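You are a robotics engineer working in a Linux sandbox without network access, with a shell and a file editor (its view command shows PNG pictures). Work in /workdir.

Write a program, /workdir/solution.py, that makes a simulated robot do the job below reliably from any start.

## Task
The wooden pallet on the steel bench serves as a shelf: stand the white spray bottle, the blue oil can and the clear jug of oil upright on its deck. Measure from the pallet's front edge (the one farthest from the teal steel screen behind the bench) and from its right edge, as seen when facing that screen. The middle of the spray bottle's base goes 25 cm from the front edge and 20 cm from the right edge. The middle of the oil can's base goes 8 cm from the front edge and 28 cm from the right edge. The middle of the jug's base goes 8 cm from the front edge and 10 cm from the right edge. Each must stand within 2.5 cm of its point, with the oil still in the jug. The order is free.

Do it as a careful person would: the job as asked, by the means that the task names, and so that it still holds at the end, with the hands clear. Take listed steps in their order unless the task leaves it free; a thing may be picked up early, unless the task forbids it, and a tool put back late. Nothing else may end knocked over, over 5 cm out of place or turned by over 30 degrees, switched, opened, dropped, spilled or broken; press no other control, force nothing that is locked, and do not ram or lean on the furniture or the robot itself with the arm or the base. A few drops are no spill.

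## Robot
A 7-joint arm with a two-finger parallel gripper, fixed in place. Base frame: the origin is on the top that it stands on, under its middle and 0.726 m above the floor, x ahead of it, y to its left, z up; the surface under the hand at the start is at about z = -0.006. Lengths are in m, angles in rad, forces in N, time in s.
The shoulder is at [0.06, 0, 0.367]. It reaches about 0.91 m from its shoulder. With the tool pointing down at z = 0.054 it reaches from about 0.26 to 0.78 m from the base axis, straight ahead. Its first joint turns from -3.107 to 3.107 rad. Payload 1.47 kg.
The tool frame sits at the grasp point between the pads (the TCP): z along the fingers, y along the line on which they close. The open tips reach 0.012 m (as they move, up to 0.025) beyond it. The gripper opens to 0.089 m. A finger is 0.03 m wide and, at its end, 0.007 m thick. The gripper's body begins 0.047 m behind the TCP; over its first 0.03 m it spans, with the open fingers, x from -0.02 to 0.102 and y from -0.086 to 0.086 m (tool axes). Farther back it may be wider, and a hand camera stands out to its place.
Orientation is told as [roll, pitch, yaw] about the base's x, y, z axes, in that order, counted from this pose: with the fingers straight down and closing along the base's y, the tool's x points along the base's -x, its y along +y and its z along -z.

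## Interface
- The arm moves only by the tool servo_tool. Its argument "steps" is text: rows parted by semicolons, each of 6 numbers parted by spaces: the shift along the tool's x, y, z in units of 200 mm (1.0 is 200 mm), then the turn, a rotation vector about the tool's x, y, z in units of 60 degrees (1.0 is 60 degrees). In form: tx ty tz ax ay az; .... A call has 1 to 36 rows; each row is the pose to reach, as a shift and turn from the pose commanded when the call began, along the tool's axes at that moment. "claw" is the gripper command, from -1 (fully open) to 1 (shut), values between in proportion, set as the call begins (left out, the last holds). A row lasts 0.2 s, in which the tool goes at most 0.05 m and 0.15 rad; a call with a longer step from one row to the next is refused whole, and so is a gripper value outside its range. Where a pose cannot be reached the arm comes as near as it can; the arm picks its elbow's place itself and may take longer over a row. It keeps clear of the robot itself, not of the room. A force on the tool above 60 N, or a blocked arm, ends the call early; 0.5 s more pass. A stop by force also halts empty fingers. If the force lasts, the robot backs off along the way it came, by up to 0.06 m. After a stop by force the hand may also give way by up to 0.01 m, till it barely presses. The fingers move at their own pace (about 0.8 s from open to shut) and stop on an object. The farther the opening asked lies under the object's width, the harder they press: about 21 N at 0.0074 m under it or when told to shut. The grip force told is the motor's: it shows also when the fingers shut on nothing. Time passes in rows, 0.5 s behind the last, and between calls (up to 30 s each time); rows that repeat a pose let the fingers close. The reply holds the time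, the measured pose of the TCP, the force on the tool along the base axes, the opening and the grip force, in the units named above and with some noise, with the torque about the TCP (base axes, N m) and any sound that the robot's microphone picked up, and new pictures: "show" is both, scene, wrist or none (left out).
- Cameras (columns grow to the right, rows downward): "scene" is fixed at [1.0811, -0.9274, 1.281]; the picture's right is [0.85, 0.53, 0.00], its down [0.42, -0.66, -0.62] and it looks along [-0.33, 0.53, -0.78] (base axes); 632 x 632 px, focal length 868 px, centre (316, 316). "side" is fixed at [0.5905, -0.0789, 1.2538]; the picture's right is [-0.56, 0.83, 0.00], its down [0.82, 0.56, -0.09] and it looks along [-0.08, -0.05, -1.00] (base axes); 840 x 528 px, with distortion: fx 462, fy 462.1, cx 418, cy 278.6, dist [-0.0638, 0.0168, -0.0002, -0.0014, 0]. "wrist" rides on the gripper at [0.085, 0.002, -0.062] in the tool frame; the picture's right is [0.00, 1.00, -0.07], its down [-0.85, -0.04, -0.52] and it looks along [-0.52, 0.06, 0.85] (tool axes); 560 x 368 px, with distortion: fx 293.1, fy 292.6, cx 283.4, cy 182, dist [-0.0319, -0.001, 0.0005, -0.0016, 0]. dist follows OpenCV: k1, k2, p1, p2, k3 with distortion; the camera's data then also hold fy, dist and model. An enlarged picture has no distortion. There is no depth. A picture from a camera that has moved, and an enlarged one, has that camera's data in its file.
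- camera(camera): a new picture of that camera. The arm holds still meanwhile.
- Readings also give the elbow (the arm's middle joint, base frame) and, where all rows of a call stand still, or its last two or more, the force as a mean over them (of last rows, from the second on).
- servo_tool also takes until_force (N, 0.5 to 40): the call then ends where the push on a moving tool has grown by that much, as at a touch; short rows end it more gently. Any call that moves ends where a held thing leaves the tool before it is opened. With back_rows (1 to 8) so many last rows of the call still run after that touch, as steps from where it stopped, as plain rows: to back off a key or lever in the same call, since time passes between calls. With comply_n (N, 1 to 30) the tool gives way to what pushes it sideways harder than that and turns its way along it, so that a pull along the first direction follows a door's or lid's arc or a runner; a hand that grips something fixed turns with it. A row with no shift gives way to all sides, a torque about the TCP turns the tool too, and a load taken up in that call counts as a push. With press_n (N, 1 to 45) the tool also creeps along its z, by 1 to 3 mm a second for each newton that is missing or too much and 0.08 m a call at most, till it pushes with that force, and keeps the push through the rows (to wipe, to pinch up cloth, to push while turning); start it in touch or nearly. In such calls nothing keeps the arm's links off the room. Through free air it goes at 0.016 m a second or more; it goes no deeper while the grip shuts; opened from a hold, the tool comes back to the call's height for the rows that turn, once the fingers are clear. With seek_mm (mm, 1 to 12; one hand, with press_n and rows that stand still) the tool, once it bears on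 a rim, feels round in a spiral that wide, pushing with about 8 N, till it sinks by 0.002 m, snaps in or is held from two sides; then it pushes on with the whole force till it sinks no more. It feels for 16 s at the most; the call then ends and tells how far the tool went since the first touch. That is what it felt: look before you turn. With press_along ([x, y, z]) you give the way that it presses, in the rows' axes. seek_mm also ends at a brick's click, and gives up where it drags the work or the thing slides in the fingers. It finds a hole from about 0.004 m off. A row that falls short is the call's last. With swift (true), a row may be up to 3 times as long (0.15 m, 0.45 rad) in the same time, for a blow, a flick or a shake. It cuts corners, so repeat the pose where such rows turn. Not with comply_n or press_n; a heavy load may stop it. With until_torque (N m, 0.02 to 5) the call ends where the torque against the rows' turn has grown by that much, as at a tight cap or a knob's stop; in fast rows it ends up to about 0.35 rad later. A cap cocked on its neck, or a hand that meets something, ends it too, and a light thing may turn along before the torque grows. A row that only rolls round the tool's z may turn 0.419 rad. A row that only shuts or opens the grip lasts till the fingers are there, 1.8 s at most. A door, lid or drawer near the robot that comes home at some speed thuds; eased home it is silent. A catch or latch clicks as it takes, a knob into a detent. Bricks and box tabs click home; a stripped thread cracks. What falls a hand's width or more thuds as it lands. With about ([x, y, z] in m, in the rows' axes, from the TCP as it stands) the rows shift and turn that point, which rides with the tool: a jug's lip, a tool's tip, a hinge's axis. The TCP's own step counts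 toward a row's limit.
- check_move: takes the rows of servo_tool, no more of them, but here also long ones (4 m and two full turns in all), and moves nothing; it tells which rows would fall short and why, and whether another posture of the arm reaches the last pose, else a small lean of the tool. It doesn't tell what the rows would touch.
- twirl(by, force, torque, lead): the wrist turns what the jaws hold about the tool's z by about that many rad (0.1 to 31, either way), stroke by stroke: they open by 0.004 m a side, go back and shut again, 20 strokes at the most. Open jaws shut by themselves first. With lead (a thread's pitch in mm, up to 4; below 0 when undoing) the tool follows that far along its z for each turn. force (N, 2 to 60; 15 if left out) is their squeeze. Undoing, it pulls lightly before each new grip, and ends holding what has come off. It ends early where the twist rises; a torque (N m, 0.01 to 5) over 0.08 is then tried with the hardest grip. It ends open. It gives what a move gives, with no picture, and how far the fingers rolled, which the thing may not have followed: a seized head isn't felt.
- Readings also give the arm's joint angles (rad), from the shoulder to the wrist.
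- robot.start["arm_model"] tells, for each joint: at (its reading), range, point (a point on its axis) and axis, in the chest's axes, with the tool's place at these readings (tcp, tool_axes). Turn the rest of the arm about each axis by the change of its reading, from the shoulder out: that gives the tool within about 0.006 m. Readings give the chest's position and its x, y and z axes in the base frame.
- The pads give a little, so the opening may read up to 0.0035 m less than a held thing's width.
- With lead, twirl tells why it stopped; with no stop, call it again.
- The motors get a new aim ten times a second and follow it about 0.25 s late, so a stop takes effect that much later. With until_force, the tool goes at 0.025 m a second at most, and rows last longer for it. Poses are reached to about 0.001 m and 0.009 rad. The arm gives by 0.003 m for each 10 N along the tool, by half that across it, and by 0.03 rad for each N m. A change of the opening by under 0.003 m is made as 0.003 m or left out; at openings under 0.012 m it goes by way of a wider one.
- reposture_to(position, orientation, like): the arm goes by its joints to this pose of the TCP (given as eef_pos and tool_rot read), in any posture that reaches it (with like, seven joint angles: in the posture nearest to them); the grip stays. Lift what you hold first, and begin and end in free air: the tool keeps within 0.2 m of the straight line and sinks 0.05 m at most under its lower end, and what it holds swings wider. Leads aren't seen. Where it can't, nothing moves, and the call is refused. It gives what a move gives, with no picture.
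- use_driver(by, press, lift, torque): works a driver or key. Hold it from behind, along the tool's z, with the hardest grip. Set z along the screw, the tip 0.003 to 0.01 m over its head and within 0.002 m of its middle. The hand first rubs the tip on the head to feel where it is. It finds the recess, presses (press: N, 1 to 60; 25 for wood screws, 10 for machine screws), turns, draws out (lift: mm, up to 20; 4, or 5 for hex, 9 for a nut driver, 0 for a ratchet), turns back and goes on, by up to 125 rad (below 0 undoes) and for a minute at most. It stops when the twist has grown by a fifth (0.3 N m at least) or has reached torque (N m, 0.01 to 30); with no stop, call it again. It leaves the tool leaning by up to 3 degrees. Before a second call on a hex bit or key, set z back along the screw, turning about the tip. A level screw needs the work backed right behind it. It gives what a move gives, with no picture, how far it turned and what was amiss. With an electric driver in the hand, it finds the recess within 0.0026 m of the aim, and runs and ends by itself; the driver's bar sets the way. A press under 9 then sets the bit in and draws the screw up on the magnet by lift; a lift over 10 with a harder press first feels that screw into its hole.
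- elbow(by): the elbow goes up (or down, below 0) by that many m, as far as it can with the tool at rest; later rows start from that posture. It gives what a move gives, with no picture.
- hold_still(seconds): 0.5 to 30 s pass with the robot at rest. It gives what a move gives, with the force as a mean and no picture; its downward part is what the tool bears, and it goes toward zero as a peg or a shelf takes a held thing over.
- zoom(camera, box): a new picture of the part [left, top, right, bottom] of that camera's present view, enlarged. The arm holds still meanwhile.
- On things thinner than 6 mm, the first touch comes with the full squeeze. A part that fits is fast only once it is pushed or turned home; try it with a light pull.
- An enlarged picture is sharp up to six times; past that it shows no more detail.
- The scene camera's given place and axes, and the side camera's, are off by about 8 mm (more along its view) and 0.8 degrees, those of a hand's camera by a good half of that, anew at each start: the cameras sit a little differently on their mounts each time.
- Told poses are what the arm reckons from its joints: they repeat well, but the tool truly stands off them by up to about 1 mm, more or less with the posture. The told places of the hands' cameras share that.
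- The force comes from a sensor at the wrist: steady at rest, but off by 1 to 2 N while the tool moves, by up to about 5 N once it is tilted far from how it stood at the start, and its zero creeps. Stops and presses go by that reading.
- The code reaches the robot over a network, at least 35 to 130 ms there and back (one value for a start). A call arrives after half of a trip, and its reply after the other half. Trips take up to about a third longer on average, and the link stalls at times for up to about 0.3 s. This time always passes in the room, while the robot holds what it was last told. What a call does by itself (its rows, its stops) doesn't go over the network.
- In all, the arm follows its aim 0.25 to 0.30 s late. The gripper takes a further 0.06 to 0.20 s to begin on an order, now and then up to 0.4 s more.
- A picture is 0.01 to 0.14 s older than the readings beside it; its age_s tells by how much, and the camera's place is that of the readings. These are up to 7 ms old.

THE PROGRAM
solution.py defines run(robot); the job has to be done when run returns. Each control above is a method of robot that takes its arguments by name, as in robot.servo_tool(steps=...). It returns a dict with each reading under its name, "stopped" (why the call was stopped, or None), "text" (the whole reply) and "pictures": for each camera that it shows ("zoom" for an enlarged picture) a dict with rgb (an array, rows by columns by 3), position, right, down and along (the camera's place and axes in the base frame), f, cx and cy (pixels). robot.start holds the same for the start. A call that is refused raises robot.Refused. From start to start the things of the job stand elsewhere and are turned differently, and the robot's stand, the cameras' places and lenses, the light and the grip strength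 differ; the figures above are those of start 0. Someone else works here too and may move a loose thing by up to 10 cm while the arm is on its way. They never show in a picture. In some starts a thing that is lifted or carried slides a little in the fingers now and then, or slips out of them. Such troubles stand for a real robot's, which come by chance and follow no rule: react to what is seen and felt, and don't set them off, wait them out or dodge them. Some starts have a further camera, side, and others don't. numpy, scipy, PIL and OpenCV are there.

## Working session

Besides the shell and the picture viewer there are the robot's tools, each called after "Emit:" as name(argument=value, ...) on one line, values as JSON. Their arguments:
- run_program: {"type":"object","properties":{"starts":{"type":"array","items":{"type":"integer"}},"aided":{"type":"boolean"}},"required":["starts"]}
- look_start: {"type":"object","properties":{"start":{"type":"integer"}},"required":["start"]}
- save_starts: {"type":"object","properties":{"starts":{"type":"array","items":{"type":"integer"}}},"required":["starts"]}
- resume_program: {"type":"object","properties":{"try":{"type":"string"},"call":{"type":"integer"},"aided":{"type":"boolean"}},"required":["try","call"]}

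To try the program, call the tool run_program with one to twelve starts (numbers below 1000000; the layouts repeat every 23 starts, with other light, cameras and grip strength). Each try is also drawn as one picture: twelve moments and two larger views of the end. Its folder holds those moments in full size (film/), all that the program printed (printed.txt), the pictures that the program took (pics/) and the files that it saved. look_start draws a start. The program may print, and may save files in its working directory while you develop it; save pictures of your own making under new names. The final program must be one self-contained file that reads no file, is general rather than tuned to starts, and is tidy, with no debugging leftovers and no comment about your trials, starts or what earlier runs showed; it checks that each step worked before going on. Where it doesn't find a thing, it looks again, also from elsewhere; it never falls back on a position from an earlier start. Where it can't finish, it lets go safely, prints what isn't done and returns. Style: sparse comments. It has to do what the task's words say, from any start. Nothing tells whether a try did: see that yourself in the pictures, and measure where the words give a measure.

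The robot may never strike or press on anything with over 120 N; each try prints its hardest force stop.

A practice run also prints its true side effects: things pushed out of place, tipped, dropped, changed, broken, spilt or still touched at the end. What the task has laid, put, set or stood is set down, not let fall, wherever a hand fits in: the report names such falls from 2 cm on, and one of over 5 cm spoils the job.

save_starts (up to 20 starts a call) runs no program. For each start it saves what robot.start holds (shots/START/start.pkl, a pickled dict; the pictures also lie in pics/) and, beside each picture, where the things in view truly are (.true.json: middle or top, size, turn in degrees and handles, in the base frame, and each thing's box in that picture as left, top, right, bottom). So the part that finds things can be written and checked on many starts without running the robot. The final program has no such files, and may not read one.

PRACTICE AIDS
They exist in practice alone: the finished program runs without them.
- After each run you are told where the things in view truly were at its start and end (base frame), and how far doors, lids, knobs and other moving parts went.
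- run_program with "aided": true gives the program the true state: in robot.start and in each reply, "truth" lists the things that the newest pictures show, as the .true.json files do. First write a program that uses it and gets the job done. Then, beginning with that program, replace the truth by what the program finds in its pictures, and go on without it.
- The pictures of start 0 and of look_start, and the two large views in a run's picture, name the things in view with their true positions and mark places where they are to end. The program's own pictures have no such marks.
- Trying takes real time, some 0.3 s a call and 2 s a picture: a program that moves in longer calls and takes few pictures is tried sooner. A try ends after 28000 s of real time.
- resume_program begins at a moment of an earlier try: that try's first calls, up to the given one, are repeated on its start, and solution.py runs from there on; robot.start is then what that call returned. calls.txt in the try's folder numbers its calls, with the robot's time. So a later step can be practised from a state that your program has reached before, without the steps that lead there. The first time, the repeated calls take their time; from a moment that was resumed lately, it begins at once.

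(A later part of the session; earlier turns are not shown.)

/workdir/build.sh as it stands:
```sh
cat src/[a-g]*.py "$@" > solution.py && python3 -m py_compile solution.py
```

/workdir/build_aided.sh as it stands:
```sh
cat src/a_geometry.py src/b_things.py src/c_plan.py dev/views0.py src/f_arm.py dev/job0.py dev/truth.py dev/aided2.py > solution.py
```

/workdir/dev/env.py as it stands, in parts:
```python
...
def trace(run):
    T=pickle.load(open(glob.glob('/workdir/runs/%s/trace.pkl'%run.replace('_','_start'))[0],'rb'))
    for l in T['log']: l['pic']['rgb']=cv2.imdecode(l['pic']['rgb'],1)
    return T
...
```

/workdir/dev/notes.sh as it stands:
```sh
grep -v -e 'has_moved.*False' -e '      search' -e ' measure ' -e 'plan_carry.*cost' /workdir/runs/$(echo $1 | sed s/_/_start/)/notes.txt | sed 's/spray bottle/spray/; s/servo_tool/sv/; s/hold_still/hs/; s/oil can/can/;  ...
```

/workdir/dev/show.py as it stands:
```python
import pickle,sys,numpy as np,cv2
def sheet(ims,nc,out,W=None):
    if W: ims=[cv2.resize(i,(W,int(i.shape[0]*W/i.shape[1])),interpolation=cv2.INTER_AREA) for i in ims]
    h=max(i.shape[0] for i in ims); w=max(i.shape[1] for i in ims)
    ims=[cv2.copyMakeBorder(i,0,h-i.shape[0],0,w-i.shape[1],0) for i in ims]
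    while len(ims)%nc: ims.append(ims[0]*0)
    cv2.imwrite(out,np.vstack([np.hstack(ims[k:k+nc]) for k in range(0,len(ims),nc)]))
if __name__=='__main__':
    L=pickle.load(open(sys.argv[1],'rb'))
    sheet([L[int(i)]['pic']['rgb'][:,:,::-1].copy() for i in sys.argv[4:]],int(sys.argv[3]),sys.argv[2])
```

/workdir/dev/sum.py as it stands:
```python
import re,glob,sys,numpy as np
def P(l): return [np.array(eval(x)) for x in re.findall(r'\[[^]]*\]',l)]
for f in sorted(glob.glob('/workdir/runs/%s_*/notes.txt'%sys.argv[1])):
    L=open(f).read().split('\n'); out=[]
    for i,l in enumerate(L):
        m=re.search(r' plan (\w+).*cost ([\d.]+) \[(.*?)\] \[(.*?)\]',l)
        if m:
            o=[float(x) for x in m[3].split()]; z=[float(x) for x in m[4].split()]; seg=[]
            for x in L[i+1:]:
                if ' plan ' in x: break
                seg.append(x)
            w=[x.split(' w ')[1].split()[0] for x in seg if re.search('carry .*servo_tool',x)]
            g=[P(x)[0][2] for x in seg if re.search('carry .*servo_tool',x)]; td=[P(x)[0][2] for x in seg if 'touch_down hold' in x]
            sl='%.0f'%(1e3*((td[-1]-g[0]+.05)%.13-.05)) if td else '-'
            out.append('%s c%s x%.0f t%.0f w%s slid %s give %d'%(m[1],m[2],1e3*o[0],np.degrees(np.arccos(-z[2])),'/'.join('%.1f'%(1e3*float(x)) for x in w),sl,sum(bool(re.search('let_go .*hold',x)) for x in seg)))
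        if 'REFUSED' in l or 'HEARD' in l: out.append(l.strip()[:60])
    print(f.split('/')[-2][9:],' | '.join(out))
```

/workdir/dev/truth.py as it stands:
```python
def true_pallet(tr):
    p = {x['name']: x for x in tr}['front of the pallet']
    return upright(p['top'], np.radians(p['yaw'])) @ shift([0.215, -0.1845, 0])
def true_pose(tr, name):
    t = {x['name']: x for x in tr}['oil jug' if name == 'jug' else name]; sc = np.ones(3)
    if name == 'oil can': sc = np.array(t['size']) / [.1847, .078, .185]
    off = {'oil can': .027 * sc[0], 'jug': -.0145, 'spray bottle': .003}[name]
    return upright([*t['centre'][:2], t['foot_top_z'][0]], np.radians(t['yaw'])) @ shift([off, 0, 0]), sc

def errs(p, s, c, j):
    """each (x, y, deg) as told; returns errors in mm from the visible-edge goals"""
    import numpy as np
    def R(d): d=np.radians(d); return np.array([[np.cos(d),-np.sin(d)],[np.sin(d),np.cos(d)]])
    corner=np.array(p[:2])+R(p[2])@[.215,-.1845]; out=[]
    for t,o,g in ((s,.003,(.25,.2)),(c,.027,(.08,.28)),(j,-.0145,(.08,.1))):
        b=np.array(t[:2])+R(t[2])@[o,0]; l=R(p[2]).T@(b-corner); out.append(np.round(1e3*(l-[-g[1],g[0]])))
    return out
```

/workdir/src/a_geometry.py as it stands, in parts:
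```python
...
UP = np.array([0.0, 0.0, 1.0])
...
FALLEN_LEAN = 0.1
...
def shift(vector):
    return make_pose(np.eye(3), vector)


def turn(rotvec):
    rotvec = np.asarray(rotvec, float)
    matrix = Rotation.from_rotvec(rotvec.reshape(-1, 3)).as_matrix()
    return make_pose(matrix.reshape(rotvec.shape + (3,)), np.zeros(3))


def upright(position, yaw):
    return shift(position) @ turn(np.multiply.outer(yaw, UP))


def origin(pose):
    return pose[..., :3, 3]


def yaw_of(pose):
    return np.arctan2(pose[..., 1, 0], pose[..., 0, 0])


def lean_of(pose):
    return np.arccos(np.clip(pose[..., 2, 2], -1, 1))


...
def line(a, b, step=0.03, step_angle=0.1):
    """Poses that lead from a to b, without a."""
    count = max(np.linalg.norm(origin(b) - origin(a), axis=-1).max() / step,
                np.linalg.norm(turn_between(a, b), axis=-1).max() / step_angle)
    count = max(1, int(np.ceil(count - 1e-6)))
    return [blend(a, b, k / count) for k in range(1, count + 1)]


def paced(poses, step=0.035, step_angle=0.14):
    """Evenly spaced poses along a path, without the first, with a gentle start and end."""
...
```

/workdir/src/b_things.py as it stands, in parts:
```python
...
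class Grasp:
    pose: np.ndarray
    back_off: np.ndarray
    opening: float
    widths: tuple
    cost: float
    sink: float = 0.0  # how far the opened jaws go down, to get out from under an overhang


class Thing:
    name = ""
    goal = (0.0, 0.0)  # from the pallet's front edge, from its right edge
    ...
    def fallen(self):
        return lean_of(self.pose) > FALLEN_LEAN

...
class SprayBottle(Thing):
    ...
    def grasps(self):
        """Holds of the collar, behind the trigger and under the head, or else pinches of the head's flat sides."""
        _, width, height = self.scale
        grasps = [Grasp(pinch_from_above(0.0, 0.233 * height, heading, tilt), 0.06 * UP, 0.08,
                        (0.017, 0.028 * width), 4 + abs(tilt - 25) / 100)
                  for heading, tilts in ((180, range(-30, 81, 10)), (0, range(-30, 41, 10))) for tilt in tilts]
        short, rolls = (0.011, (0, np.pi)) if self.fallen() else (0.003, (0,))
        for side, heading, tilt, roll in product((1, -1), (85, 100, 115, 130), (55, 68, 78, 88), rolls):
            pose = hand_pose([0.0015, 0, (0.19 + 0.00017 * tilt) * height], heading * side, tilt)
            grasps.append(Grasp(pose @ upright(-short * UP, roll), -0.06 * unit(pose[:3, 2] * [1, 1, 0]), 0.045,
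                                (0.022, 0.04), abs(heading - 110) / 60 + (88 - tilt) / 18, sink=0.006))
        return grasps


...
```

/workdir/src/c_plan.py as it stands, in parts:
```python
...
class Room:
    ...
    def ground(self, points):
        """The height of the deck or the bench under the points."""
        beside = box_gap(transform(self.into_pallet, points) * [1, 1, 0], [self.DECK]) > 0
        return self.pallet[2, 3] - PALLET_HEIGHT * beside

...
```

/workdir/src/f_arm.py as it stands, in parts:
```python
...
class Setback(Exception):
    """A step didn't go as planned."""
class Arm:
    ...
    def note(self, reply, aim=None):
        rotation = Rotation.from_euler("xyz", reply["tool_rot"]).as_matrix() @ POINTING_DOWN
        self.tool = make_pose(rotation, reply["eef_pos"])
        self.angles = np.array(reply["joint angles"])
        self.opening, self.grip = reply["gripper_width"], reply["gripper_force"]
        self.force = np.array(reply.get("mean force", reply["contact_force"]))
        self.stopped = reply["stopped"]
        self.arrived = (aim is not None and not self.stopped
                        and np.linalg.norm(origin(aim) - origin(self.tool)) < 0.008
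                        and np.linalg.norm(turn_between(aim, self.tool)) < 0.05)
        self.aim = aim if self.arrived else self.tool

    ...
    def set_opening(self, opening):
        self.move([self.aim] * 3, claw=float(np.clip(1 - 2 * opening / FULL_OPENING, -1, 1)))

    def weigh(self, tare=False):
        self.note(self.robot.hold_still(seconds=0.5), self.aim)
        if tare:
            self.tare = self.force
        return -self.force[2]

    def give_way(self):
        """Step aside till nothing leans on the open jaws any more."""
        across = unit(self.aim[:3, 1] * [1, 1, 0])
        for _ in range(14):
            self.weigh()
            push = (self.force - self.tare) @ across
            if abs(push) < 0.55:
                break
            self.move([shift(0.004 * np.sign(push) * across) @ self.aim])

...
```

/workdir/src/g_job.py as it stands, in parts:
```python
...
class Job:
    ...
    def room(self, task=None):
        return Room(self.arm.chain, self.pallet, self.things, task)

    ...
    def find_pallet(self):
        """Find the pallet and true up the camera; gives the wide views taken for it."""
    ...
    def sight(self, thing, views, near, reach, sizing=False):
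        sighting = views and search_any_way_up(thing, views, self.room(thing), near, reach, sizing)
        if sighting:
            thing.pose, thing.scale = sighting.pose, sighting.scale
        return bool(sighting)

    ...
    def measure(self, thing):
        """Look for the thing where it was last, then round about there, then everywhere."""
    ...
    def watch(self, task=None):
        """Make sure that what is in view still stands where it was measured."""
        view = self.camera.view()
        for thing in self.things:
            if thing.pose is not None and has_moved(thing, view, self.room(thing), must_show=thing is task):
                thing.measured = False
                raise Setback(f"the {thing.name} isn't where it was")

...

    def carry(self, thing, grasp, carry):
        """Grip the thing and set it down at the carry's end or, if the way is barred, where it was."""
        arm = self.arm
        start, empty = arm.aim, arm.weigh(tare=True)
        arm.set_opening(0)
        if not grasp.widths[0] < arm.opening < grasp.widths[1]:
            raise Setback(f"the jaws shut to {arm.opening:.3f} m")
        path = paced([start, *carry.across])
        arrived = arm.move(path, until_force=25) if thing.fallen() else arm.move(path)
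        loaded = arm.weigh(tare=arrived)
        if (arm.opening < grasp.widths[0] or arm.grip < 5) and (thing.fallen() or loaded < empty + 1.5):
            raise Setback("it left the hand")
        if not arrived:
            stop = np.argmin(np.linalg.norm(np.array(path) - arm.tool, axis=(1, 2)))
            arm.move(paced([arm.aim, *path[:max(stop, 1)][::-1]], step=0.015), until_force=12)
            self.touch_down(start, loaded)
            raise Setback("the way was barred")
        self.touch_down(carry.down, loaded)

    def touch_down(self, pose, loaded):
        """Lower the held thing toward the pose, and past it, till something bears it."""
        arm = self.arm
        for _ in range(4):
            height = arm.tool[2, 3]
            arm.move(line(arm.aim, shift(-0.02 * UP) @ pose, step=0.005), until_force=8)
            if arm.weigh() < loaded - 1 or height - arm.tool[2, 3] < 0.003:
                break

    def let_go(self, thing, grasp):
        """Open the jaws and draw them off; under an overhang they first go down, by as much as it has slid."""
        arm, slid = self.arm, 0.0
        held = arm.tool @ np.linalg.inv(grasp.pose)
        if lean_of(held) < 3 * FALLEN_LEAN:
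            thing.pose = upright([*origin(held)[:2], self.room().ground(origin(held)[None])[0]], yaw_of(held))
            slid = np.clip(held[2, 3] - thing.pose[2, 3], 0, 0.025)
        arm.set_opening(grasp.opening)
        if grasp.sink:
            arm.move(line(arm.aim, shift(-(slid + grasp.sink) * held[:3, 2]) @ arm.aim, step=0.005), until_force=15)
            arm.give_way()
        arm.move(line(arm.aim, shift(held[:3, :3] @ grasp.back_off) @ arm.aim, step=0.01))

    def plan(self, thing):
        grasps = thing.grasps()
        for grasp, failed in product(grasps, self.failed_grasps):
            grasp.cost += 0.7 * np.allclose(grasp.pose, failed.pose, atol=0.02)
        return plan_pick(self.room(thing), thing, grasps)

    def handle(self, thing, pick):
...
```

Emit:
run_program(starts=[1008,1009,1010,1011,1012,1014,1015])

```text
start 1008: the program ran to its end; ended at 340 s after 159 calls; force stops 0; side effects: none; picture: runs/018_start1008/film.png
truly, at the start (base frame, m): spray bottle middle [0.483, -0.434, 0.126], turned 138.0 degrees; front of the pallet top [0.131, -0.704, 0.122], turned 135.0 degrees; oil can middle [0.598, -0.614, 0.08], turned -138.0 degrees; oil jug middle [0.209, -0.395, 0.064], turned 134.0 degrees; spray bottle trigger middle [0.51, -0.458, 0.217], turned to -0.0 degrees (shut 0.0, open 20.0)
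truly, at the end (base frame, m): spray bottle middle [0.075, -0.741, 0.256], turned 94.0 degrees; front of the pallet top [0.131, -0.704, 0.122], turned 135.0 degrees; oil can middle [0.276, -0.666, 0.21], turned -164.0 degrees; oil jug middle [0.119, -0.534, 0.194], turned 113.0 degrees; spray bottle trigger middle [0.077, -0.777, 0.347], turned to -0.0 degrees (shut 0.0, open 20.0); lined carton near flap middle [0.501, -0.783, 0.267], turned to 186.0 degrees (shut 0.0, open 186.0); lined carton right flap middle [0.241, -0.86, 0.229], turned to 256.0 degrees (shut 0.0, open 256.0); paper wrapper middle [0.376, -0.808, 0.157], its own corners [[0.331, -0.788, 0.158], [0.407, -0.843, 0.158], [0.421, -0.83, 0.151], [0.347, -0.768, 0.151]], 29% lying open; paper wrapper middle [0.386, -0.796, 0.137], its own corners [[0.431, -0.816, 0.141], [0.355, -0.759, 0.141], [0.34, -0.777, 0.13], [0.415, -0.836, 0.131]], 30% lying open; paper wrapper middle [0.358, -0.832, 0.158], its own corners [[0.402, -0.854, 0.162], [0.326, -0.796, 0.162], [0.312, -0.811, 0.149], [0.386, -0.871, 0.149]], 28% lying open; paper wrapper middle [0.365, -0.822, 0.137], its own corners [[0.319, -0.802, 0.141], [0.395, -0.86, 0.141], [0.411, -0.842, 0.129], [0.335, -0.783, 0.131]], 29% lying open; paper wrapper middle [0.348, -0.844, 0.137], its own corners [[0.393, -0.865, 0.141], [0.317, -0.807, 0.141], [0.301, -0.825, 0.13], [0.377, -0.884, 0.132]], 28% lying open; paper wrapper middle [0.318, -0.88, 0.157], its own corners [[0.273, -0.859, 0.159], [0.35, -0.914, 0.159], [0.364, -0.901, 0.152], [0.29, -0.84, 0.152]], 28% lying open; paper wrapper middle [0.327, -0.869, 0.137], its own corners [[0.282, -0.848, 0.143], [0.358, -0.906, 0.142], [0.372, -0.89, 0.129], [0.297, -0.831, 0.13]], 29% lying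 open; loose paper wrapper middle [0.364, -0.595, 0.001], its own corners [[0.412, -0.611, -0.004], [0.33, -0.559, -0.005], [0.312, -0.588, -0.008], [0.393, -0.64, -0.006]], 38% lying open; paper wrapper middle [0.3, -0.904, 0.157], its own corners [[0.345, -0.925, 0.161], [0.269, -0.868, 0.16], [0.255, -0.882, 0.147], [0.328, -0.943, 0.149]], 29% lying open
truly, parts that move: spray bottle trigger turns from 0 (shut) to 20 (open) degrees: -0 at the start, -0 to -0 on the way, -0 at the end; lined carton near flap turns from 0 (shut) to 186 (open) degrees: 186 at the start, 186 to 186 on the way, 186 at the end; lined carton right flap turns from 0 (shut) to 256 (open) degrees: 256 at the start, 256 to 256 on the way, 256 at the end; small carton near flap turns from 0 (shut) to 172 (open) degrees: 172 at the start, 172 to 172 on the way, 172 at the end; waste carton right flap turns from 0 (shut) to 174 (open) degrees: 174 at the start, 174 to 174 on the way, 174 at the end
oil can: it left the hand
The spray bottle stands 1 mm from its point.
The oil can stands 1 mm from its point.
The jug stands 2 mm from its point.

start 1009: the program ran to its end; ended at 246 s after 115 calls; force stops 0; side effects: none; picture: runs/018_start1009/film.png
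truly, at the start (base frame, m): spray bottle middle [0.652, 0.285, 0.129], turned -138.0 degrees; front of the pallet top [0.867, 0.179, 0.124], turned -139.0 degrees; oil can middle [0.598, 0.567, 0.082], turned -47.0 degrees; oil jug middle [0.337, 0.094, 0.066], turned -142.0 degrees; spray bottle trigger middle [0.679, 0.309, 0.219], turned to -0.0 degrees (shut 0.0, open 20.0); steel sleeve middle [0.621, 0.083, 0.063], turned 36.0 degrees
truly, at the end (base frame, m): spray bottle middle [0.899, 0.12, 0.259], turned -142.0 degrees; front of the pallet top [0.867, 0.179, 0.124], turned -139.0 degrees; oil can middle [0.835, 0.324, 0.212], turned -70.0 degrees; oil jug middle [0.698, 0.176, 0.196], turned -147.0 degrees; spray bottle trigger middle [0.928, 0.143, 0.349], turned to -0.0 degrees (shut 0.0, open 20.0); lined carton right flap middle [1.031, 0.275, 0.231], turned to 256.0 degrees (shut 0.0, open 256.0); paper wrapper middle [0.99, 0.414, 0.159], its own corners [[0.966, 0.371, 0.161], [1.027, 0.442, 0.16], [1.015, 0.458, 0.153], [0.948, 0.389, 0.153]], 29% lying open; lined carton near flap middle [0.974, 0.541, 0.269], turned to 186.0 degrees (shut 0.0, open 186.0); paper wrapper middle [0.978, 0.425, 0.139], its own corners [[1.002, 0.468, 0.143], [0.939, 0.398, 0.143], [0.955, 0.38, 0.132], [1.02, 0.451, 0.133]], 30% lying open; paper wrapper middle [1.012, 0.394, 0.16], its own corners [[1.037, 0.436, 0.164], [0.974, 0.365, 0.164], [0.987, 0.35, 0.152], [1.054, 0.419, 0.151]], 28% lying open; paper wrapper middle [1.003, 0.402, 0.139], its own corners [[0.979, 0.358, 0.143], [1.043, 0.429, 0.143], [1.026, 0.446, 0.131], [0.962, 0.375, 0.134]], 29% lying open; paper wrapper middle [1.023, 0.383, 0.139], its own corners [[1.047, 0.426, 0.143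], [0.984, 0.355, 0.143], [1.0, 0.338, 0.132], [1.065, 0.409, 0.134]], 28% lying open; paper wrapper middle [1.057, 0.351, 0.159], its own corners [[1.033, 0.308, 0.161], [1.093, 0.38, 0.161], [1.081, 0.395, 0.154], [1.015, 0.326, 0.154]], 28% lying open; paper wrapper middle [1.047, 0.361, 0.139], its own corners [[1.022, 0.318, 0.145], [1.086, 0.389, 0.144], [1.071, 0.404, 0.132], [1.006, 0.333, 0.132]], 29% lying open; loose paper wrapper middle [0.776, 0.419, 0.003], its own corners [[0.795, 0.465, -0.002], [0.738, 0.388, -0.003], [0.765, 0.367, -0.006], [0.823, 0.444, -0.004]], 38% lying open; paper wrapper middle [1.079, 0.331, 0.159], its own corners [[1.104, 0.374, 0.163], [1.041, 0.303, 0.162], [1.054, 0.288, 0.149], [1.121, 0.356, 0.151]], 29% lying open
truly, parts that move: spray bottle trigger turns from 0 (shut) to 20 (open) degrees: -0 at the start, -0 to -0 on the way, -0 at the end; flapped carton left flap turns from 0 (shut) to 130 (open) degrees: 130 at the start, 130 to 130 on the way, 130 at the end; flapped carton right flap turns from 0 (shut) to 178 (open) degrees: 178 at the start, 178 to 178 on the way, 178 at the end; lined carton near flap turns from 0 (shut) to 186 (open) degrees: 186 at the start, 186 to 186 on the way, 186 at the end; flapped carton near flap turns from 0 (shut) to 186 (open) degrees: 186 at the start, 186 to 186 on the way, 186 at the end; lined carton right flap turns from 0 (shut) to 256 (open) degrees: 256 at the start, 256 to 256 on the way, 256 at the end
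The spray bottle stands 1 mm from its point.
The oil can stands 2 mm from its point.
The jug stands 2 mm from its point.

start 1010: the program ran to its end; ended at 248 s after 121 calls; force stops 0; side effects: none; picture: runs/018_start1010/film.png
truly, at the start (base frame, m): spray bottle middle [0.677, -0.216, 0.127], turned 176.0 degrees; front of the pallet top [0.689, -0.453, 0.122], turned 176.0 degrees; oil can middle [0.87, -0.028, 0.086], turned -90.0 degrees; oil jug middle [0.238, 0.015, 0.065], turned 174.0 degrees; spray bottle trigger middle [0.714, -0.219, 0.218], turned to -0.0 degrees (shut 0.0, open 20.0); steel sleeve middle [0.324, -0.329, 0.062], turned 21.0 degrees
truly, at the end (base frame, m): spray bottle middle [0.67, -0.518, 0.257], turned 155.0 degrees; front of the pallet top [0.689, -0.453, 0.122], turned 176.0 degrees; oil can middle [0.777, -0.329, 0.216], turned -126.0 degrees; oil jug middle [0.562, -0.339, 0.195], turned 176.0 degrees; spray bottle trigger middle [0.704, -0.533, 0.348], turned to -0.0 degrees (shut 0.0, open 20.0); lined carton right flap middle [0.873, -0.5, 0.229], turned to 256.0 degrees (shut 0.0, open 256.0); lined carton near flap middle [1.021, -0.273, 0.267], turned to 186.0 degrees (shut 0.0, open 186.0); paper wrapper middle [0.942, -0.374, 0.158], its own corners [[0.894, -0.387, 0.159], [0.988, -0.38, 0.159], [0.991, -0.361, 0.152], [0.894, -0.362, 0.152]], 29% lying open; paper wrapper middle [0.944, -0.404, 0.158], its own corners [[0.991, -0.391, 0.163], [0.897, -0.397, 0.163], [0.895, -0.417, 0.15], [0.991, -0.415, 0.15]], 28% lying open; paper wrapper middle [0.945, -0.465, 0.158], its own corners [[0.897, -0.479, 0.16], [0.991, -0.471, 0.16], [0.993, -0.452, 0.153], [0.897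, -0.454, 0.152]], 28% lying open; loose paper wrapper middle [0.795, -0.219, 0.002], its own corners [[0.841, -0.2, -0.003], [0.745, -0.214, -0.004], [0.75, -0.248, -0.008], [0.846, -0.234, -0.005]], 38% lying open; paper wrapper middle [0.945, -0.452, 0.138], its own corners [[0.897, -0.465, 0.143], [0.992, -0.459, 0.143], [0.993, -0.438, 0.13], [0.897, -0.442, 0.131]], 29% lying open; paper wrapper middle [0.947, -0.495, 0.158], its own corners [[0.994, -0.482, 0.162], [0.9, -0.488, 0.161], [0.898, -0.508, 0.148], [0.994, -0.507, 0.15]], 29% lying open; steel sleeve middle [1.041, -0.4, 0.159], turned -178.0 degrees; paper wrapper middle [1.042, -0.398, 0.159], its own corners [[1.089, -0.387, 0.165], [0.994, -0.393, 0.164], [0.994, -0.41, 0.148], [1.09, -0.407, 0.151]], 28% lying open; paper wrapper middle [1.044, -0.387, 0.138], its own corners [[0.996, -0.399, 0.143], [1.091, -0.394, 0.143], [1.092, -0.373, 0.13], [0.995, -0.377, 0.13]], 29% lying open
truly, parts that move: spray bottle trigger turns from 0 (shut) to 20 (open) degrees: -0 at the start, -0 to -0 on the way, -0 at the end; lined carton right flap turns from 0 (shut) to 256 (open) degrees: 256 at the start, 256 to 256 on the way, 256 at the end; lined carton near flap turns from 0 (shut) to 186 (open) degrees: 186 at the start, 186 to 186 on the way, 186 at the end; flapped carton near flap turns from 0 (shut) to 186 (open) degrees: 186 at the start, 186 to 186 on the way, 186 at the end
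The spray bottle stands 1 mm from its point.
The oil can stands 1 mm from its point.
The jug stands 4 mm from its point.

start 1011: the program ran to its end; ended at 244 s after 119 calls; force stops 0; side effects: none; picture: runs/018_start1011/film.png
truly, at the start (base frame, m): spray bottle middle [0.2, 0.364, 0.129], turned -137.0 degrees; front of the pallet top [0.769, 0.252, 0.124], turned -133.0 degrees; oil can middle [0.495, 0.559, 0.086], turned -37.0 degrees; oil jug middle [0.349, 0.171, 0.067], turned -139.0 degrees; spray bottle trigger middle [0.227, 0.389, 0.22], turned to -0.0 degrees (shut 0.0, open 20.0); steel sleeve middle [0.457, 0.055, 0.064], turned 76.0 degrees; steel sleeve middle [0.472, 0.031, 0.07], turned 23.0 degrees
truly, at the end (base frame, m): spray bottle middle [0.807, 0.196, 0.259], turned 168.0 degrees; front of the pallet top [0.769, 0.252, 0.124], turned -133.0 degrees; oil can middle [0.726, 0.398, 0.216], turned -72.0 degrees; oil jug middle [0.601, 0.234, 0.197], turned -145.0 degrees; spray bottle trigger middle [0.843, 0.189, 0.35], turned to -0.0 degrees (shut 0.0, open 20.0); lined carton right flap middle [0.921, 0.366, 0.231], turned to 256.0 degrees (shut 0.0, open 256.0); paper wrapper middle [0.866, 0.5, 0.16], its own corners [[0.847, 0.454, 0.161], [0.9, 0.532, 0.161], [0.886, 0.546, 0.154], [0.827, 0.47, 0.154]], 29% lying open; lined carton near flap middle [0.837, 0.624, 0.269], turned to 186.0 degrees (shut 0.0, open 186.0); paper wrapper middle [0.89, 0.482, 0.16], its own corners [[0.91, 0.527, 0.165], [0.855, 0.45, 0.165], [0.87, 0.436, 0.152], [0.929, 0.512, 0.152]], 28% lying open; loose paper wrapper middle [0.653, 0.482, 0.004], its own corners [[0.667, 0.53, -0.001], [0.618, 0.447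, -0.002], [0.648, 0.429, -0.006], [0.697, 0.512, -0.003]], 38% lying open; paper wrapper middle [0.939, 0.444, 0.16], its own corners [[0.92, 0.399, 0.162], [0.973, 0.477, 0.162], [0.959, 0.491, 0.155], [0.9, 0.414, 0.154]], 28% lying open; paper wrapper middle [0.928, 0.453, 0.14], its own corners [[0.909, 0.407, 0.145], [0.964, 0.485, 0.145], [0.948, 0.499, 0.132], [0.891, 0.421, 0.133]], 29% lying open; paper wrapper middle [0.963, 0.427, 0.16], its own corners [[0.983, 0.472, 0.164], [0.929, 0.395, 0.163], [0.943, 0.381, 0.15], [1.002, 0.456, 0.152]], 29% lying open; paper wrapper middle [0.947, 0.562, 0.161], its own corners [[0.968, 0.606, 0.167], [0.913, 0.529, 0.166], [0.926, 0.517, 0.15], [0.984, 0.594, 0.153]], 28% lying open; paper wrapper middle [0.94, 0.571, 0.14], its own corners [[0.919, 0.526, 0.145], [0.975, 0.603, 0.145], [0.959, 0.616, 0.132], [0.902, 0.539, 0.132]], 29% lying open; plastic liner bag middle [1.018, 0.522, 0.278]
truly, parts that move: spray bottle trigger turns from 0 (shut) to 20 (open) degrees: -0 at the start, -0 to -0 on the way, -0 at the end; flapped carton left flap turns from 0 (shut) to 130 (open) degrees: 130 at the start, 130 to 130 on the way, 130 at the end; flapped carton right flap turns from 0 (shut) to 178 (open) degrees: 178 at the start, 178 to 178 on the way, 178 at the end; lined carton right flap turns from 0 (shut) to 256 (open) degrees: 256 at the start, 256 to 256 on the way, 256 at the end; lined carton near flap turns from 0 (shut) to 186 (open) degrees: 186 at the start, 186 to 186 on the way, 186 at the end; small carton near flap turns from 0 (shut) to 172 (open) degrees: 172 at the start, 172 to 172 on the way, 172 at the end
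The spray bottle stands 1 mm from its point.
The oil can stands 1 mm from its point.
The jug stands 4 mm from its point.

start 1012: the program ran to its end; ended at 299 s after 154 calls; force stops 0; side effects: none; picture: runs/018_start1012/film.png
truly, at the start (base frame, m): spray bottle middle [0.574, -0.081, 0.129], turned -176.0 degrees; front of the pallet top [0.626, -0.413, 0.124], turned -180.0 degrees; oil can middle [0.883, 0.035, 0.08], turned -93.0 degrees; oil jug middle [0.27, 0.058, 0.067], turned 178.0 degrees; spray bottle trigger middle [0.611, -0.078, 0.219], turned to -0.0 degrees (shut 0.0, open 20.0)
truly, at the end (base frame, m): spray bottle middle [0.615, -0.477, 0.259], turned 153.0 degrees; front of the pallet top [0.626, -0.413, 0.124], turned -180.0 degrees; oil can middle [0.701, -0.284, 0.21], turned -119.0 degrees; oil jug middle [0.503, -0.297, 0.197], turned 116.0 degrees; spray bottle trigger middle [0.648, -0.494, 0.349], turned to -0.0 degrees (shut 0.0, open 20.0); lined carton right flap middle [0.814, -0.446, 0.231], turned to 256.0 degrees (shut 0.0, open 256.0); lined carton near flap middle [0.944, -0.208, 0.269], turned to 186.0 degrees (shut 0.0, open 186.0); paper wrapper middle [0.873, -0.315, 0.159], its own corners [[0.827, -0.332, 0.161], [0.92, -0.318, 0.161], [0.921, -0.298, 0.154], [0.825, -0.306, 0.154]], 29% lying open; paper wrapper middle [0.877, -0.345, 0.16], its own corners [[0.924, -0.329, 0.165], [0.829, -0.341, 0.164], [0.83, -0.361, 0.152], [0.925, -0.352, 0.152]], 28% lying open; paper wrapper middle [0.878, -0.36, 0.139], its own corners [[0.925, -0.343, 0.144], [0.83, -0.355, 0.143], [0.832, -0.379, 0.132], [0.927, -0.367, 0.134]], 28% lying open; paper wrapper middle [0.883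, -0.406, 0.16], its own corners [[0.836, -0.423, 0.162], [0.929, -0.408, 0.162], [0.93, -0.389, 0.154], [0.834, -0.398, 0.154]], 28% lying open; paper wrapper middle [0.882, -0.393, 0.139], its own corners [[0.835, -0.409, 0.145], [0.93, -0.396, 0.144], [0.928, -0.375, 0.132], [0.833, -0.386, 0.132]], 29% lying open; loose paper wrapper middle [0.714, -0.171, 0.003], its own corners [[0.759, -0.149, -0.001], [0.665, -0.17, -0.002], [0.672, -0.204, -0.006], [0.766, -0.183, -0.004]], 38% lying open; paper wrapper middle [0.887, -0.436, 0.16], its own corners [[0.933, -0.419, 0.163], [0.84, -0.432, 0.162], [0.839, -0.452, 0.15], [0.935, -0.444, 0.151]], 29% lying open; paper wrapper middle [0.972, -0.286, 0.14], its own corners [[1.018, -0.269, 0.142], [0.924, -0.281, 0.142], [0.925, -0.307, 0.133], [1.021, -0.294, 0.137]], 29% lying open; steel sleeve middle [0.974, -0.333, 0.161], turned -174.0 degrees
truly, parts that move: spray bottle trigger turns from 0 (shut) to 20 (open) degrees: -0 at the start, -0 to -0 on the way, -0 at the end; lined carton near flap turns from 0 (shut) to 186 (open) degrees: 186 at the start, 186 to 186 on the way, 186 at the end; lined carton right flap turns from 0 (shut) to 256 (open) degrees: 256 at the start, 256 to 256 on the way, 256 at the end; waste carton right flap turns from 0 (shut) to 174 (open) degrees: 174 at the start, 174 to 174 on the way, 174 at the end
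The spray bottle stands 2 mm from its point.
The oil can stands 2 mm from its point.
The jug stands 2 mm from its point.

start 1014: the program ran to its end; ended at 236 s after 110 calls; force stops 0; side effects: spray tipped; spray was dropped, not set down; spray bottle was let fall 29 cm into its place; picture: runs/018_start1014/film.png
truly, at the start (base frame, m): spray bottle middle [0.341, 0.103, 0.126], turned -141.0 degrees; front of the pallet top [0.85, 0.146, 0.121], turned -142.0 degrees; oil can middle [0.618, 0.358, 0.084], turned -49.0 degrees; oil jug middle [0.327, 0.324, 0.064], turned -140.0 degrees; spray bottle trigger middle [0.369, 0.126, 0.216], turned to -0.0 degrees (shut 0.0, open 20.0)
truly, at the end (base frame, m): spray bottle middle [0.866, 0.206, 0.151], turned -60.0 degrees; front of the pallet top [0.85, 0.146, 0.121], turned -142.0 degrees; oil can middle [0.618, 0.358, 0.084], turned -49.0 degrees; oil jug middle [0.327, 0.324, 0.064], turned -140.0 degrees
truly, parts that move: spray bottle trigger turns from 0 (shut) to 20 (open) degrees: -0 at the start, -0 to -0 on the way, -0 at the end; flapped carton left flap turns from 0 (shut) to 130 (open) degrees: 130 at the start, 130 to 130 on the way, 130 at the end; flapped carton right flap turns from 0 (shut) to 178 (open) degrees: 178 at the start, 178 to 178 on the way, 178 at the end; flapped carton near flap turns from 0 (shut) to 186 (open) degrees: 186 at the start, 186 to 186 on the way, 186 at the end; lined carton right flap turns from 0 (shut) to 256 (open) degrees: 256 at the start, 256 to 268 on the way, 268 at the end; lined carton near flap turns from 0 (shut) to 186 (open) degrees: 186 at the start, 186 to 186 on the way, 186 at the end
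spray bottle: the jug isn't where it was
the arm didn't get to its posture (None)
Not done: the spray bottle isn't on its point.
Not done: the oil can isn't on its point.
Not done: the jug isn't on its point.

start 1015: the program ran to its end; ended at 244 s after 111 calls; force stops 0; side effects: none; picture: runs/018_start1015/film.png
truly, at the start (base frame, m): spray bottle middle [0.394, 0.345, 0.126], turned -131.0 degrees; front of the pallet top [0.763, 0.256, 0.121], turned -131.0 degrees; oil can middle [0.517, 0.53, 0.08], turned -46.0 degrees; oil jug middle [0.173, 0.292, 0.064], turned -133.0 degrees; spray bottle trigger middle [0.419, 0.373, 0.217], turned to -0.0 degrees (shut 0.0, open 20.0)
truly, at the end (base frame, m): spray bottle middle [0.806, 0.204, 0.256], turned -147.0 degrees; front of the pallet top [0.763, 0.256, 0.121], turned -131.0 degrees; oil can middle [0.713, 0.396, 0.21], turned -61.0 degrees; oil jug middle [0.596, 0.237, 0.194], turned -176.0 degrees; spray bottle trigger middle [0.836, 0.224, 0.347], turned to -0.0 degrees (shut 0.0, open 20.0); lined carton right flap middle [0.911, 0.376, 0.228], turned to 256.0 degrees (shut 0.0, open 256.0); paper wrapper middle [0.85, 0.507, 0.157], its own corners [[0.832, 0.46, 0.158], [0.882, 0.54, 0.158], [0.868, 0.554, 0.151], [0.812, 0.476, 0.151]], 29% lying open; lined carton near flap middle [0.815, 0.63, 0.266], turned to 186.0 degrees (shut 0.0, open 186.0); paper wrapper middle [0.836, 0.516, 0.137], its own corners [[0.854, 0.562, 0.141], [0.802, 0.483, 0.14], [0.82, 0.468, 0.13], [0.874, 0.548, 0.131]], 30% lying open; paper wrapper middle [0.875, 0.49, 0.157], its own corners [[0.893, 0.536, 0.162], [0.841, 0.456, 0.162], [0.857, 0.444, 0.149], [0.912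, 0.522, 0.149]], 28% lying open; paper wrapper middle [0.864, 0.497, 0.137], its own corners [[0.847, 0.45, 0.141], [0.9, 0.53, 0.141], [0.881, 0.544, 0.129], [0.827, 0.464, 0.131]], 29% lying open; paper wrapper middle [0.887, 0.481, 0.137], its own corners [[0.905, 0.528, 0.141], [0.852, 0.448, 0.141], [0.871, 0.433, 0.13], [0.925, 0.513, 0.131]], 28% lying open; loose paper wrapper middle [0.637, 0.48, 0.001], its own corners [[0.65, 0.528, -0.004], [0.604, 0.444, -0.005], [0.634, 0.427, -0.009], [0.68, 0.512, -0.006]], 38% lying open; paper wrapper middle [0.925, 0.455, 0.157], its own corners [[0.908, 0.408, 0.159], [0.957, 0.488, 0.159], [0.943, 0.502, 0.152], [0.887, 0.423, 0.151]], 28% lying open; paper wrapper middle [0.914, 0.462, 0.137], its own corners [[0.896, 0.416, 0.142], [0.948, 0.496, 0.142], [0.932, 0.509, 0.129], [0.878, 0.43, 0.13]], 29% lying open; paper wrapper middle [0.95, 0.438, 0.157], its own corners [[0.968, 0.484, 0.161], [0.917, 0.405, 0.16], [0.932, 0.392, 0.147], [0.988, 0.469, 0.149]], 29% lying open
truly, parts that move: spray bottle trigger turns from 0 (shut) to 20 (open) degrees: -0 at the start, -0 to -0 on the way, -0 at the end; flapped carton left flap turns from 0 (shut) to 130 (open) degrees: 130 at the start, 130 to 130 on the way, 130 at the end; flapped carton right flap turns from 0 (shut) to 178 (open) degrees: 178 at the start, 178 to 178 on the way, 178 at the end; lined carton right flap turns from 0 (shut) to 256 (open) degrees: 256 at the start, 256 to 256 on the way, 256 at the end; lined carton near flap turns from 0 (shut) to 186 (open) degrees: 186 at the start, 186 to 186 on the way, 186 at the end
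The spray bottle stands 1 mm from its point.
The oil can stands 1 mm from its point.
The jug stands 3 mm from its point.
```

```bash
cd /workdir && python3 dev/sum.py 018
```

```text
1008 spray c1.07 x3 t88 w32.6/31.8 slid 3 give 1 | oil c8.44 x-13 t75 w10.7/0.0 slid - give 0 | oil c2.92 x61 t60 w3.3/3.3 slid 0 give 1 | jug c0.27 x5 t4 w5.6/4.8 slid 11 give 0
1009 spray c1.22 x3 t88 w32.3/31.9 slid 3 give 1 | oil c1.82 x60 t70 w3.0/3.0 slid 3 give 1 | jug c0.97 x-15 t4 w5.3/4.9 slid 4 give 0
1010 spray c1.13 x3 t88 w32.5/32.5 slid -0 give 1 | oil c2.34 x63 t60 w3.5/3.5 slid -0 give 1 | jug c1.57 x5 t25 w7.2/6.7 slid 0 give 0
1011 spray c2.70 x2 t68 w32.1/32.1 slid 1 give 1 | oil c3.68 x62 t50 w3.5/3.5 slid -0 give 1 | jug c0.51 x5 t4 w5.7/5.7 slid 0 give 0
1012 spray c1.29 x2 t88 w32.0/32.0 slid 0 give 1 | oil c3.26 x59 t70 w3.3/3.3 slid 0 give 2 | jug c1.00 x5 t13 w5.9/5.3 slid 9 give 0 | jug c0.30 x5 t4 w5.6/5.6 slid 2 give 0
1014 spray c2.74 x1 t78 w slid - give 0 | spray c2.83 x2 t78 w32.0/34.8 slid 16 give 3 | 194.7  HEARD thud
1015 spray c1.64 x2 t88 w31.9/31.9 slid -0 give 1 | oil c3.24 x60 t50 w3.6/3.6 slid 1 give 1 | jug c1.23 x5 t4 w5.5/5.5 slid -0 give 0
```

```bash
cd /workdir && sh dev/notes.sh 018_1014 | awk '$1>135' | grep -v -e STOPPED.*asked -e 'approach spray sv' -e 'lean 0 s.*q 0.[12]' | sed 's/M \[[^]]*\]//' | cut -c1-110; grep -B1 'has_moved.*True' runs/018_start1014/notes.txt | cut -c1-120; grep ' search jug' runs/018_start1014/notes.txt | sed -n 2p; ls runs/018_start1014/film
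```

```text
 135.4 search jug #23 -> at [ 0.338 0.335 -0.008] yaw -143 lean 0 s [0.99 1. ] q 0.52
 135.4 plan spray #23 -> cost 2.83 [ 0.002 -0.003 0.203] [-0.17 0.963 -0.208]
 155.8 carry spray hs [0.3362, 0.1032, 0.1951] w 0.0452 g 0.0 F [-0.2, -1.3, 4.5] 
 157.4 carry spray sv [0.3364, 0.1036, 0.1953] w 0.032 g 25.7 F [1.5, 0.5, 5.6] 
 162.3 carry spray sv [0.8754, 0.0863, 0.3537] w 0.0348 g 25.0 F [0.6, -0.9, -3.1] 
 163.4 carry spray hs [0.8753, 0.0859, 0.3549] w 0.0348 g 24.4 F [0.8, -0.6, -3.3] 
 165.1 touch_down sv [0.8763, 0.086, 0.3411] w 0.0348 g 25.3 F [0.5, -1.3, 1.1] 
 166.1 touch_down hs [0.8755, 0.086, 0.3409] w 0.0348 g 24.7 F [0.9, -1.4, 0.8] 
 168.2 let_go spray sv [0.8756, 0.086, 0.3405] w 0.0444 g 0.1 F [0.3, -0.9, 2.6] 
 169.8 let_go spray sv [0.8755, 0.0856, 0.3184] w 0.0452 g 0.1 F [-0.2, -1.1, 5.0] 
 170.8 let_go spray hs [0.8754, 0.0856, 0.3185] w 0.0452 g 0.0 F [-0.2, -1.2, 4.5] 
 171.6 let_go spray sv [0.8729, 0.0831, 0.319] w 0.0452 g 0.1 F [-0.2, -1.0, 5.2] 
 172.6 let_go spray hs [0.8728, 0.0829, 0.319] w 0.0452 g 0.0 F [-0.2, -1.1, 4.6] 
 173.5 let_go spray sv [0.8701, 0.0795, 0.3195] w 0.0452 g 0.0 F [-0.1, -0.8, 5.4] 
 174.6 let_go spray hs [0.8701, 0.0795, 0.3193] w 0.0452 g 0.1 F [0.0, -0.7, 5.4] 
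 176.4 let_go spray sv [0.823, 0.1175, 0.3192] w 0.0452 g 0.0 F [-0.4, -0.9, 5.1] 
 187.7 search spray #28 -> at [0.789 0.127 0.122] yaw -60 lean 0 s [1. 0.97] q 0.33
 187.7 search spray #28 -> at [0.74 0.024 0.185] yaw -93 lean 37 s [1. 1.] q 0.41
 194.7 HEARD thud
 199.7 search spray #30 -> at [0.751 0.135 0.152] yaw -60 lean 90 s [1. 1.] q 0.86
 209.8 search spray #32 -> at [0.768 0.145 0.122] yaw 140 lean 0 s [0.99 0.97] q 0.30
 209.8 search spray #32 -> at [0.751 0.136 0.15 ] yaw -60 lean 90 s [1. 1.] q 0.85
 209.8 plan spray #32 -> None
 209.8 plan_carry can #32 -> None
 209.8 plan can #32 -> None
 209.8 plan_carry jug #32 -> None
 209.8 plan jug #32 -> None
 225.2 search can #34 -> at [ 0.637 0.337 -0.008] yaw -49 lean 0 s [1.01 0.93] q 0.88
 225.2 search can #34 -> at [ 0.636 0.337 -0.007] yaw -49 lean 0 s [1.01 0.93] q 0.88
 235.8 search jug #36 -> at [ 0.339 0.335 -0.008] yaw -142 lean 0 s [0.99 1. ] q 0.51
 235.8 plan spray #36 -> None
 235.8 plan_carry can #36 -> None
 235.8 plan can #36 -> None
 235.8 plan_carry jug #36 -> None
 235.8 plan jug #36 -> None
 100.9      search jug #17 -> at [ 0.358  0.227 -0.008] yaw -95 lean 0 s [0.99 1.  ] q 0.27
 100.9     has_moved jug #17 -> True
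  77.1   search jug #14 -> at [ 0.338  0.335 -0.008] yaw -143 lean 0 s [0.99 1.  ] q 0.50
00_0s.png
01_12s.png
02_26s.png
03_73s.png
04_92s.png
05_104s.png
06_121s.png
07_146s.png
08_162s.png
09_194s.png
10_221s.png
11_236s.png
```

```bash
cd /workdir && cat > /tmp/t.py <<'E'
exec(open('dev/env.py').read())
T=trace('018_1014')
ims=[cv2.resize(T['log'][k]['pic']['rgb'],(456,300)) for k in (26,27)]
f=cv2.imread('runs/018_start1014/film/09_194s.png')[:,120:520,::-1]
cv2.imwrite('v/a.png',np.hstack(ims+[cv2.resize(f,(300,300))])[...,::-1])
E
OMP_NUM_THREADS=1 python3 /tmp/t.py
```

```text
(no output)
```

View /workdir/v/a.png

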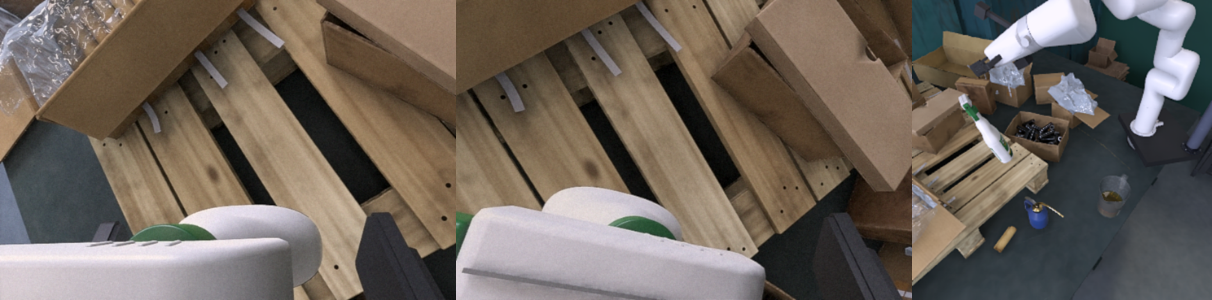

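```bash
cd /workdir && python3 - <<'E'
p='src/f_arm.py'; s=open(p).read()
s=s.replace('''        self.stopped = reply["stopped"]
''','''        self.twist = self.tool[:3, 2] @ reply["moment"]
        self.stopped = reply["stopped"]
''')
s=s.replace('''    def give_way(self):''','''    def mean_twist(self):
        """The torque about the fingers' direction."""
        twists = []
        for _ in range(4):
            self.weigh()
            twists.append(self.twist)
        return np.mean(twists)

    def give_way(self):''')
open(p,'w').write(s)

p='src/b_things.py'; s=open(p).read()
s=s.replace('''overhang


class Thing''','''overhang
    swing: float = 0.0  # torque per radian with which a thing that hangs askew twists the hand


class Thing''')
s=s.replace("(88 - tilt) / 18, sink=0.006))","(88 - tilt) / 18, sink=0.006, swing=1.1))")
open(p,'w').write(s)

p='src/g_job.py'; s=open(p).read()
s=s.replace('''        """Make sure that what is in view still stands where it was measured."""
        view = self.camera.view()
        for thing in self.things:
''','''        """Make sure that the thing, or else all that is in view, still stands where it was measured."""
        view = self.camera.view()
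        for thing in [task] if task else self.things:
''')
a=s.index("    def carry("); b=s.index("    def plan(")
s=s[:a]+'''    def carry(self, thing, grasp, carry):
        """Grip the thing and set it down at the carry's end or, if the way is barred, where it was."""
        arm = self.arm
        untwisted = grasp.swing and arm.mean_twist()
        start, empty = arm.aim, arm.weigh(tare=True)
        arm.set_opening(0)
        width = arm.opening
        if not grasp.widths[0] < width < grasp.widths[1]:
            raise Setback(f"the jaws shut to {width:.3f} m")
        path = paced([start, *carry.across])
        arrived = arm.move(path, until_force=25) if thing.fallen() else arm.move(path)
        loaded = arm.weigh(tare=True)
        if (arm.opening < grasp.widths[0] or arm.grip < 5) and (not arrived or loaded < empty + 1.5):
            raise Setback("it left the hand")
        if not arrived:
            stop = np.argmin(np.linalg.norm(np.array(path) - arm.tool, axis=(1, 2)))
            arm.move(paced([arm.aim, *path[:max(stop, 1)][::-1]], step=0.015), until_force=12)
            self.touch_down(start)
            raise Setback("the way was barred")
        if grasp.swing and arm.opening > width + 0.001:
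            self.straighten(grasp, untwisted)
        self.touch_down(carry.down)

    def straighten(self, grasp, untwisted):
        """Roll the hand till the thing hangs straight down from it."""
        arm = self.arm
        for _ in range(2):
            roll = turn(np.clip((arm.mean_twist() - untwisted) / grasp.swing, -0.15, 0.15) * UP)
            arm.move(line(arm.aim, arm.aim @ roll, step_angle=0.04))
            grasp.pose = grasp.pose @ roll

    def touch_down(self, pose):
        """Lower the hand to the pose's height, and past it, till something bears the held thing."""
        arm = self.arm
        loaded = arm.weigh(tare=True)
        lowest = shift((pose[2, 3] - arm.aim[2, 3] - 0.02) * UP) @ arm.aim
        for _ in range(4):
            height = arm.tool[2, 3]
            arm.move(line(arm.aim, lowest, step=0.005), until_force=8)
            if arm.weigh() < loaded - 1 or height - arm.tool[2, 3] < 0.003:
                break

    def open_jaws(self, thing, grasp):
        """Free the jaws of the thing; gives the pose to which they can draw off."""
        arm, slid = self.arm, 0.0
        held = arm.tool @ np.linalg.inv(grasp.pose)
        if lean_of(held) < 3 * FALLEN_LEAN:
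            thing.pose = upright([*origin(held)[:2], self.room().ground(origin(held)[None])[0]], yaw_of(held))
            slid = np.clip(held[2, 3] - thing.pose[2, 3], 0, 0.025)
        arm.set_opening(grasp.opening)
        if grasp.sink:
            arm.move(line(arm.aim, shift(-(slid + grasp.sink) * held[:3, 2]) @ arm.aim, step=0.005), until_force=15)
            arm.give_way()
        return shift(held[:3, :3] @ grasp.back_off) @ arm.aim

    def let_go(self, thing, grasp):
        """Draw the jaws off the thing. If it leans on them and comes along, straighten it and set it down anew."""
        arm = self.arm
        for tries_left in range(4, -1, -1):
            clear = self.open_jaws(thing, grasp)
            untwisted, rest = grasp.swing and arm.mean_twist(), arm.aim
            arm.move(line(rest, clear, step=0.01))
            if not (grasp.swing and tries_left):
                break
            clear, rest = shift(grasp.sink * UP) @ np.array([clear, rest])
            arm.move(line(arm.aim, clear))
            arm.set_opening(0)
            if arm.opening < grasp.widths[0] / 2:
                break
            arm.move(line(arm.aim, rest, step=0.008) + line(rest, shift(0.025 * UP) @ rest, step=0.008))
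            self.straighten(grasp, untwisted)
            self.touch_down(rest)

'''+s[b:]
open(p,'w').write(s)
E
cat > dev/rel.py <<'E'

# ---- practice only: exercise the release with a bottle that hangs askew (made by rolling/loosening my own hand)
def work(self):
    views = self.find_pallet(); arm = self.arm; t = self.things[0]
    for thing in self.things: self.sight(thing, views, arm.chain.shoulder, 1.2)
    move, gw, st = arm.move, arm.give_way, self.straighten
    for n in range(5):
        self.measure(t); pick = self.plan(t); done = []
        if not pick: break
        def mv(path, **k):
            r = move(path, **k)
            if STACK[-1].startswith('carry') and not k and not done:
                done.append(1); arm.set_opening(0.037); arm.set_opening(0); arm.arrived = True
            return r
        arm.move = mv
        first = [n % 2]
        def st2(*a):
            if n % 2 and STACK[-1].startswith('carry'): return
            st(*a)
        def gw2():
            if first[0]: first[0] = 0
            else: gw()
        self.straighten, arm.give_way = st2, gw2
        self.handle(t, pick)
Job.work = work
E
sh build.sh dev/trace.py dev/rel.py
```

```text
(no output)
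```

Emit:
run_program(starts=[1014], aided=true)

```text
start 1014: the program ran to its end; ended at 475 s after 311 calls; force stops 0; side effects: spray is still touched; picture: runs/019_start1014/film.png
truly, at the start (base frame, m): spray bottle middle [0.341, 0.103, 0.126], turned -141.0 degrees; front of the pallet top [0.85, 0.146, 0.121], turned -142.0 degrees; oil can middle [0.618, 0.358, 0.084], turned -49.0 degrees; oil jug middle [0.327, 0.324, 0.064], turned -140.0 degrees; spray bottle trigger middle [0.369, 0.126, 0.216], turned to -0.0 degrees (shut 0.0, open 20.0)
truly, at the end (base frame, m): spray bottle middle [0.776, 0.035, 0.325], turned 135.0 degrees; front of the pallet top [0.85, 0.146, 0.121], turned -142.0 degrees; oil can middle [0.618, 0.358, 0.084], turned -49.0 degrees; oil jug middle [0.327, 0.324, 0.064], turned -140.0 degrees; spray bottle trigger middle [0.82, 0.004, 0.406], turned to -0.0 degrees (shut 0.0, open 20.0); lined carton right flap middle [1.018, 0.235, 0.228], turned to 256.0 degrees (shut 0.0, open 256.0); flat cardboard box middle [1.01, -0.127, 0.251], turned 141.0 degrees; steel sleeve middle [0.647, -0.075, 0.062], turned -118.0 degrees; steel sleeve middle [0.609, -0.032, 0.057], turned -13.0 degrees; steel sleeve middle [0.592, -0.052, 0.072], turned -94.0 degrees; steel sleeve middle [0.662, -0.057, 0.032], turned -19.0 degrees; steel sleeve middle [0.539, -0.005, 0.066], turned 8.0 degrees; steel sleeve middle [0.531, 0.022, 0.061], turned 62.0 degrees; steel sleeve middle [0.615, -0.09, 0.057], turned -112.0 degrees; steel sleeve middle [0.541, -0.063, 0.082], turned -157.0 degrees; steel sleeve middle [0.657, -0.084, 0.032], turned -15.0 degrees
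truly, parts that move: spray bottle trigger turns from 0 (shut) to 20 (open) degrees: -0 at the start, -0 to -0 on the way, -0 at the end; flapped carton left flap turns from 0 (shut) to 130 (open) degrees: 130 at the start, 130 to 130 on the way, 130 at the end; flapped carton right flap turns from 0 (shut) to 178 (open) degrees: 178 at the start, 178 to 178 on the way, 178 at the end; flapped carton near flap turns from 0 (shut) to 186 (open) degrees: 186 at the start, 186 to 186 on the way, 186 at the end; lined carton right flap turns from 0 (shut) to 256 (open) degrees: 256 at the start, 256 to 256 on the way, 256 at the end; small carton near flap turns from 0 (shut) to 172 (open) degrees: 172 at the start, 172 to 172 on the way, 172 at the end
Not done: the spray bottle isn't on its point.
Not done: the oil can isn't on its point.
Not done: the jug isn't on its point.
```

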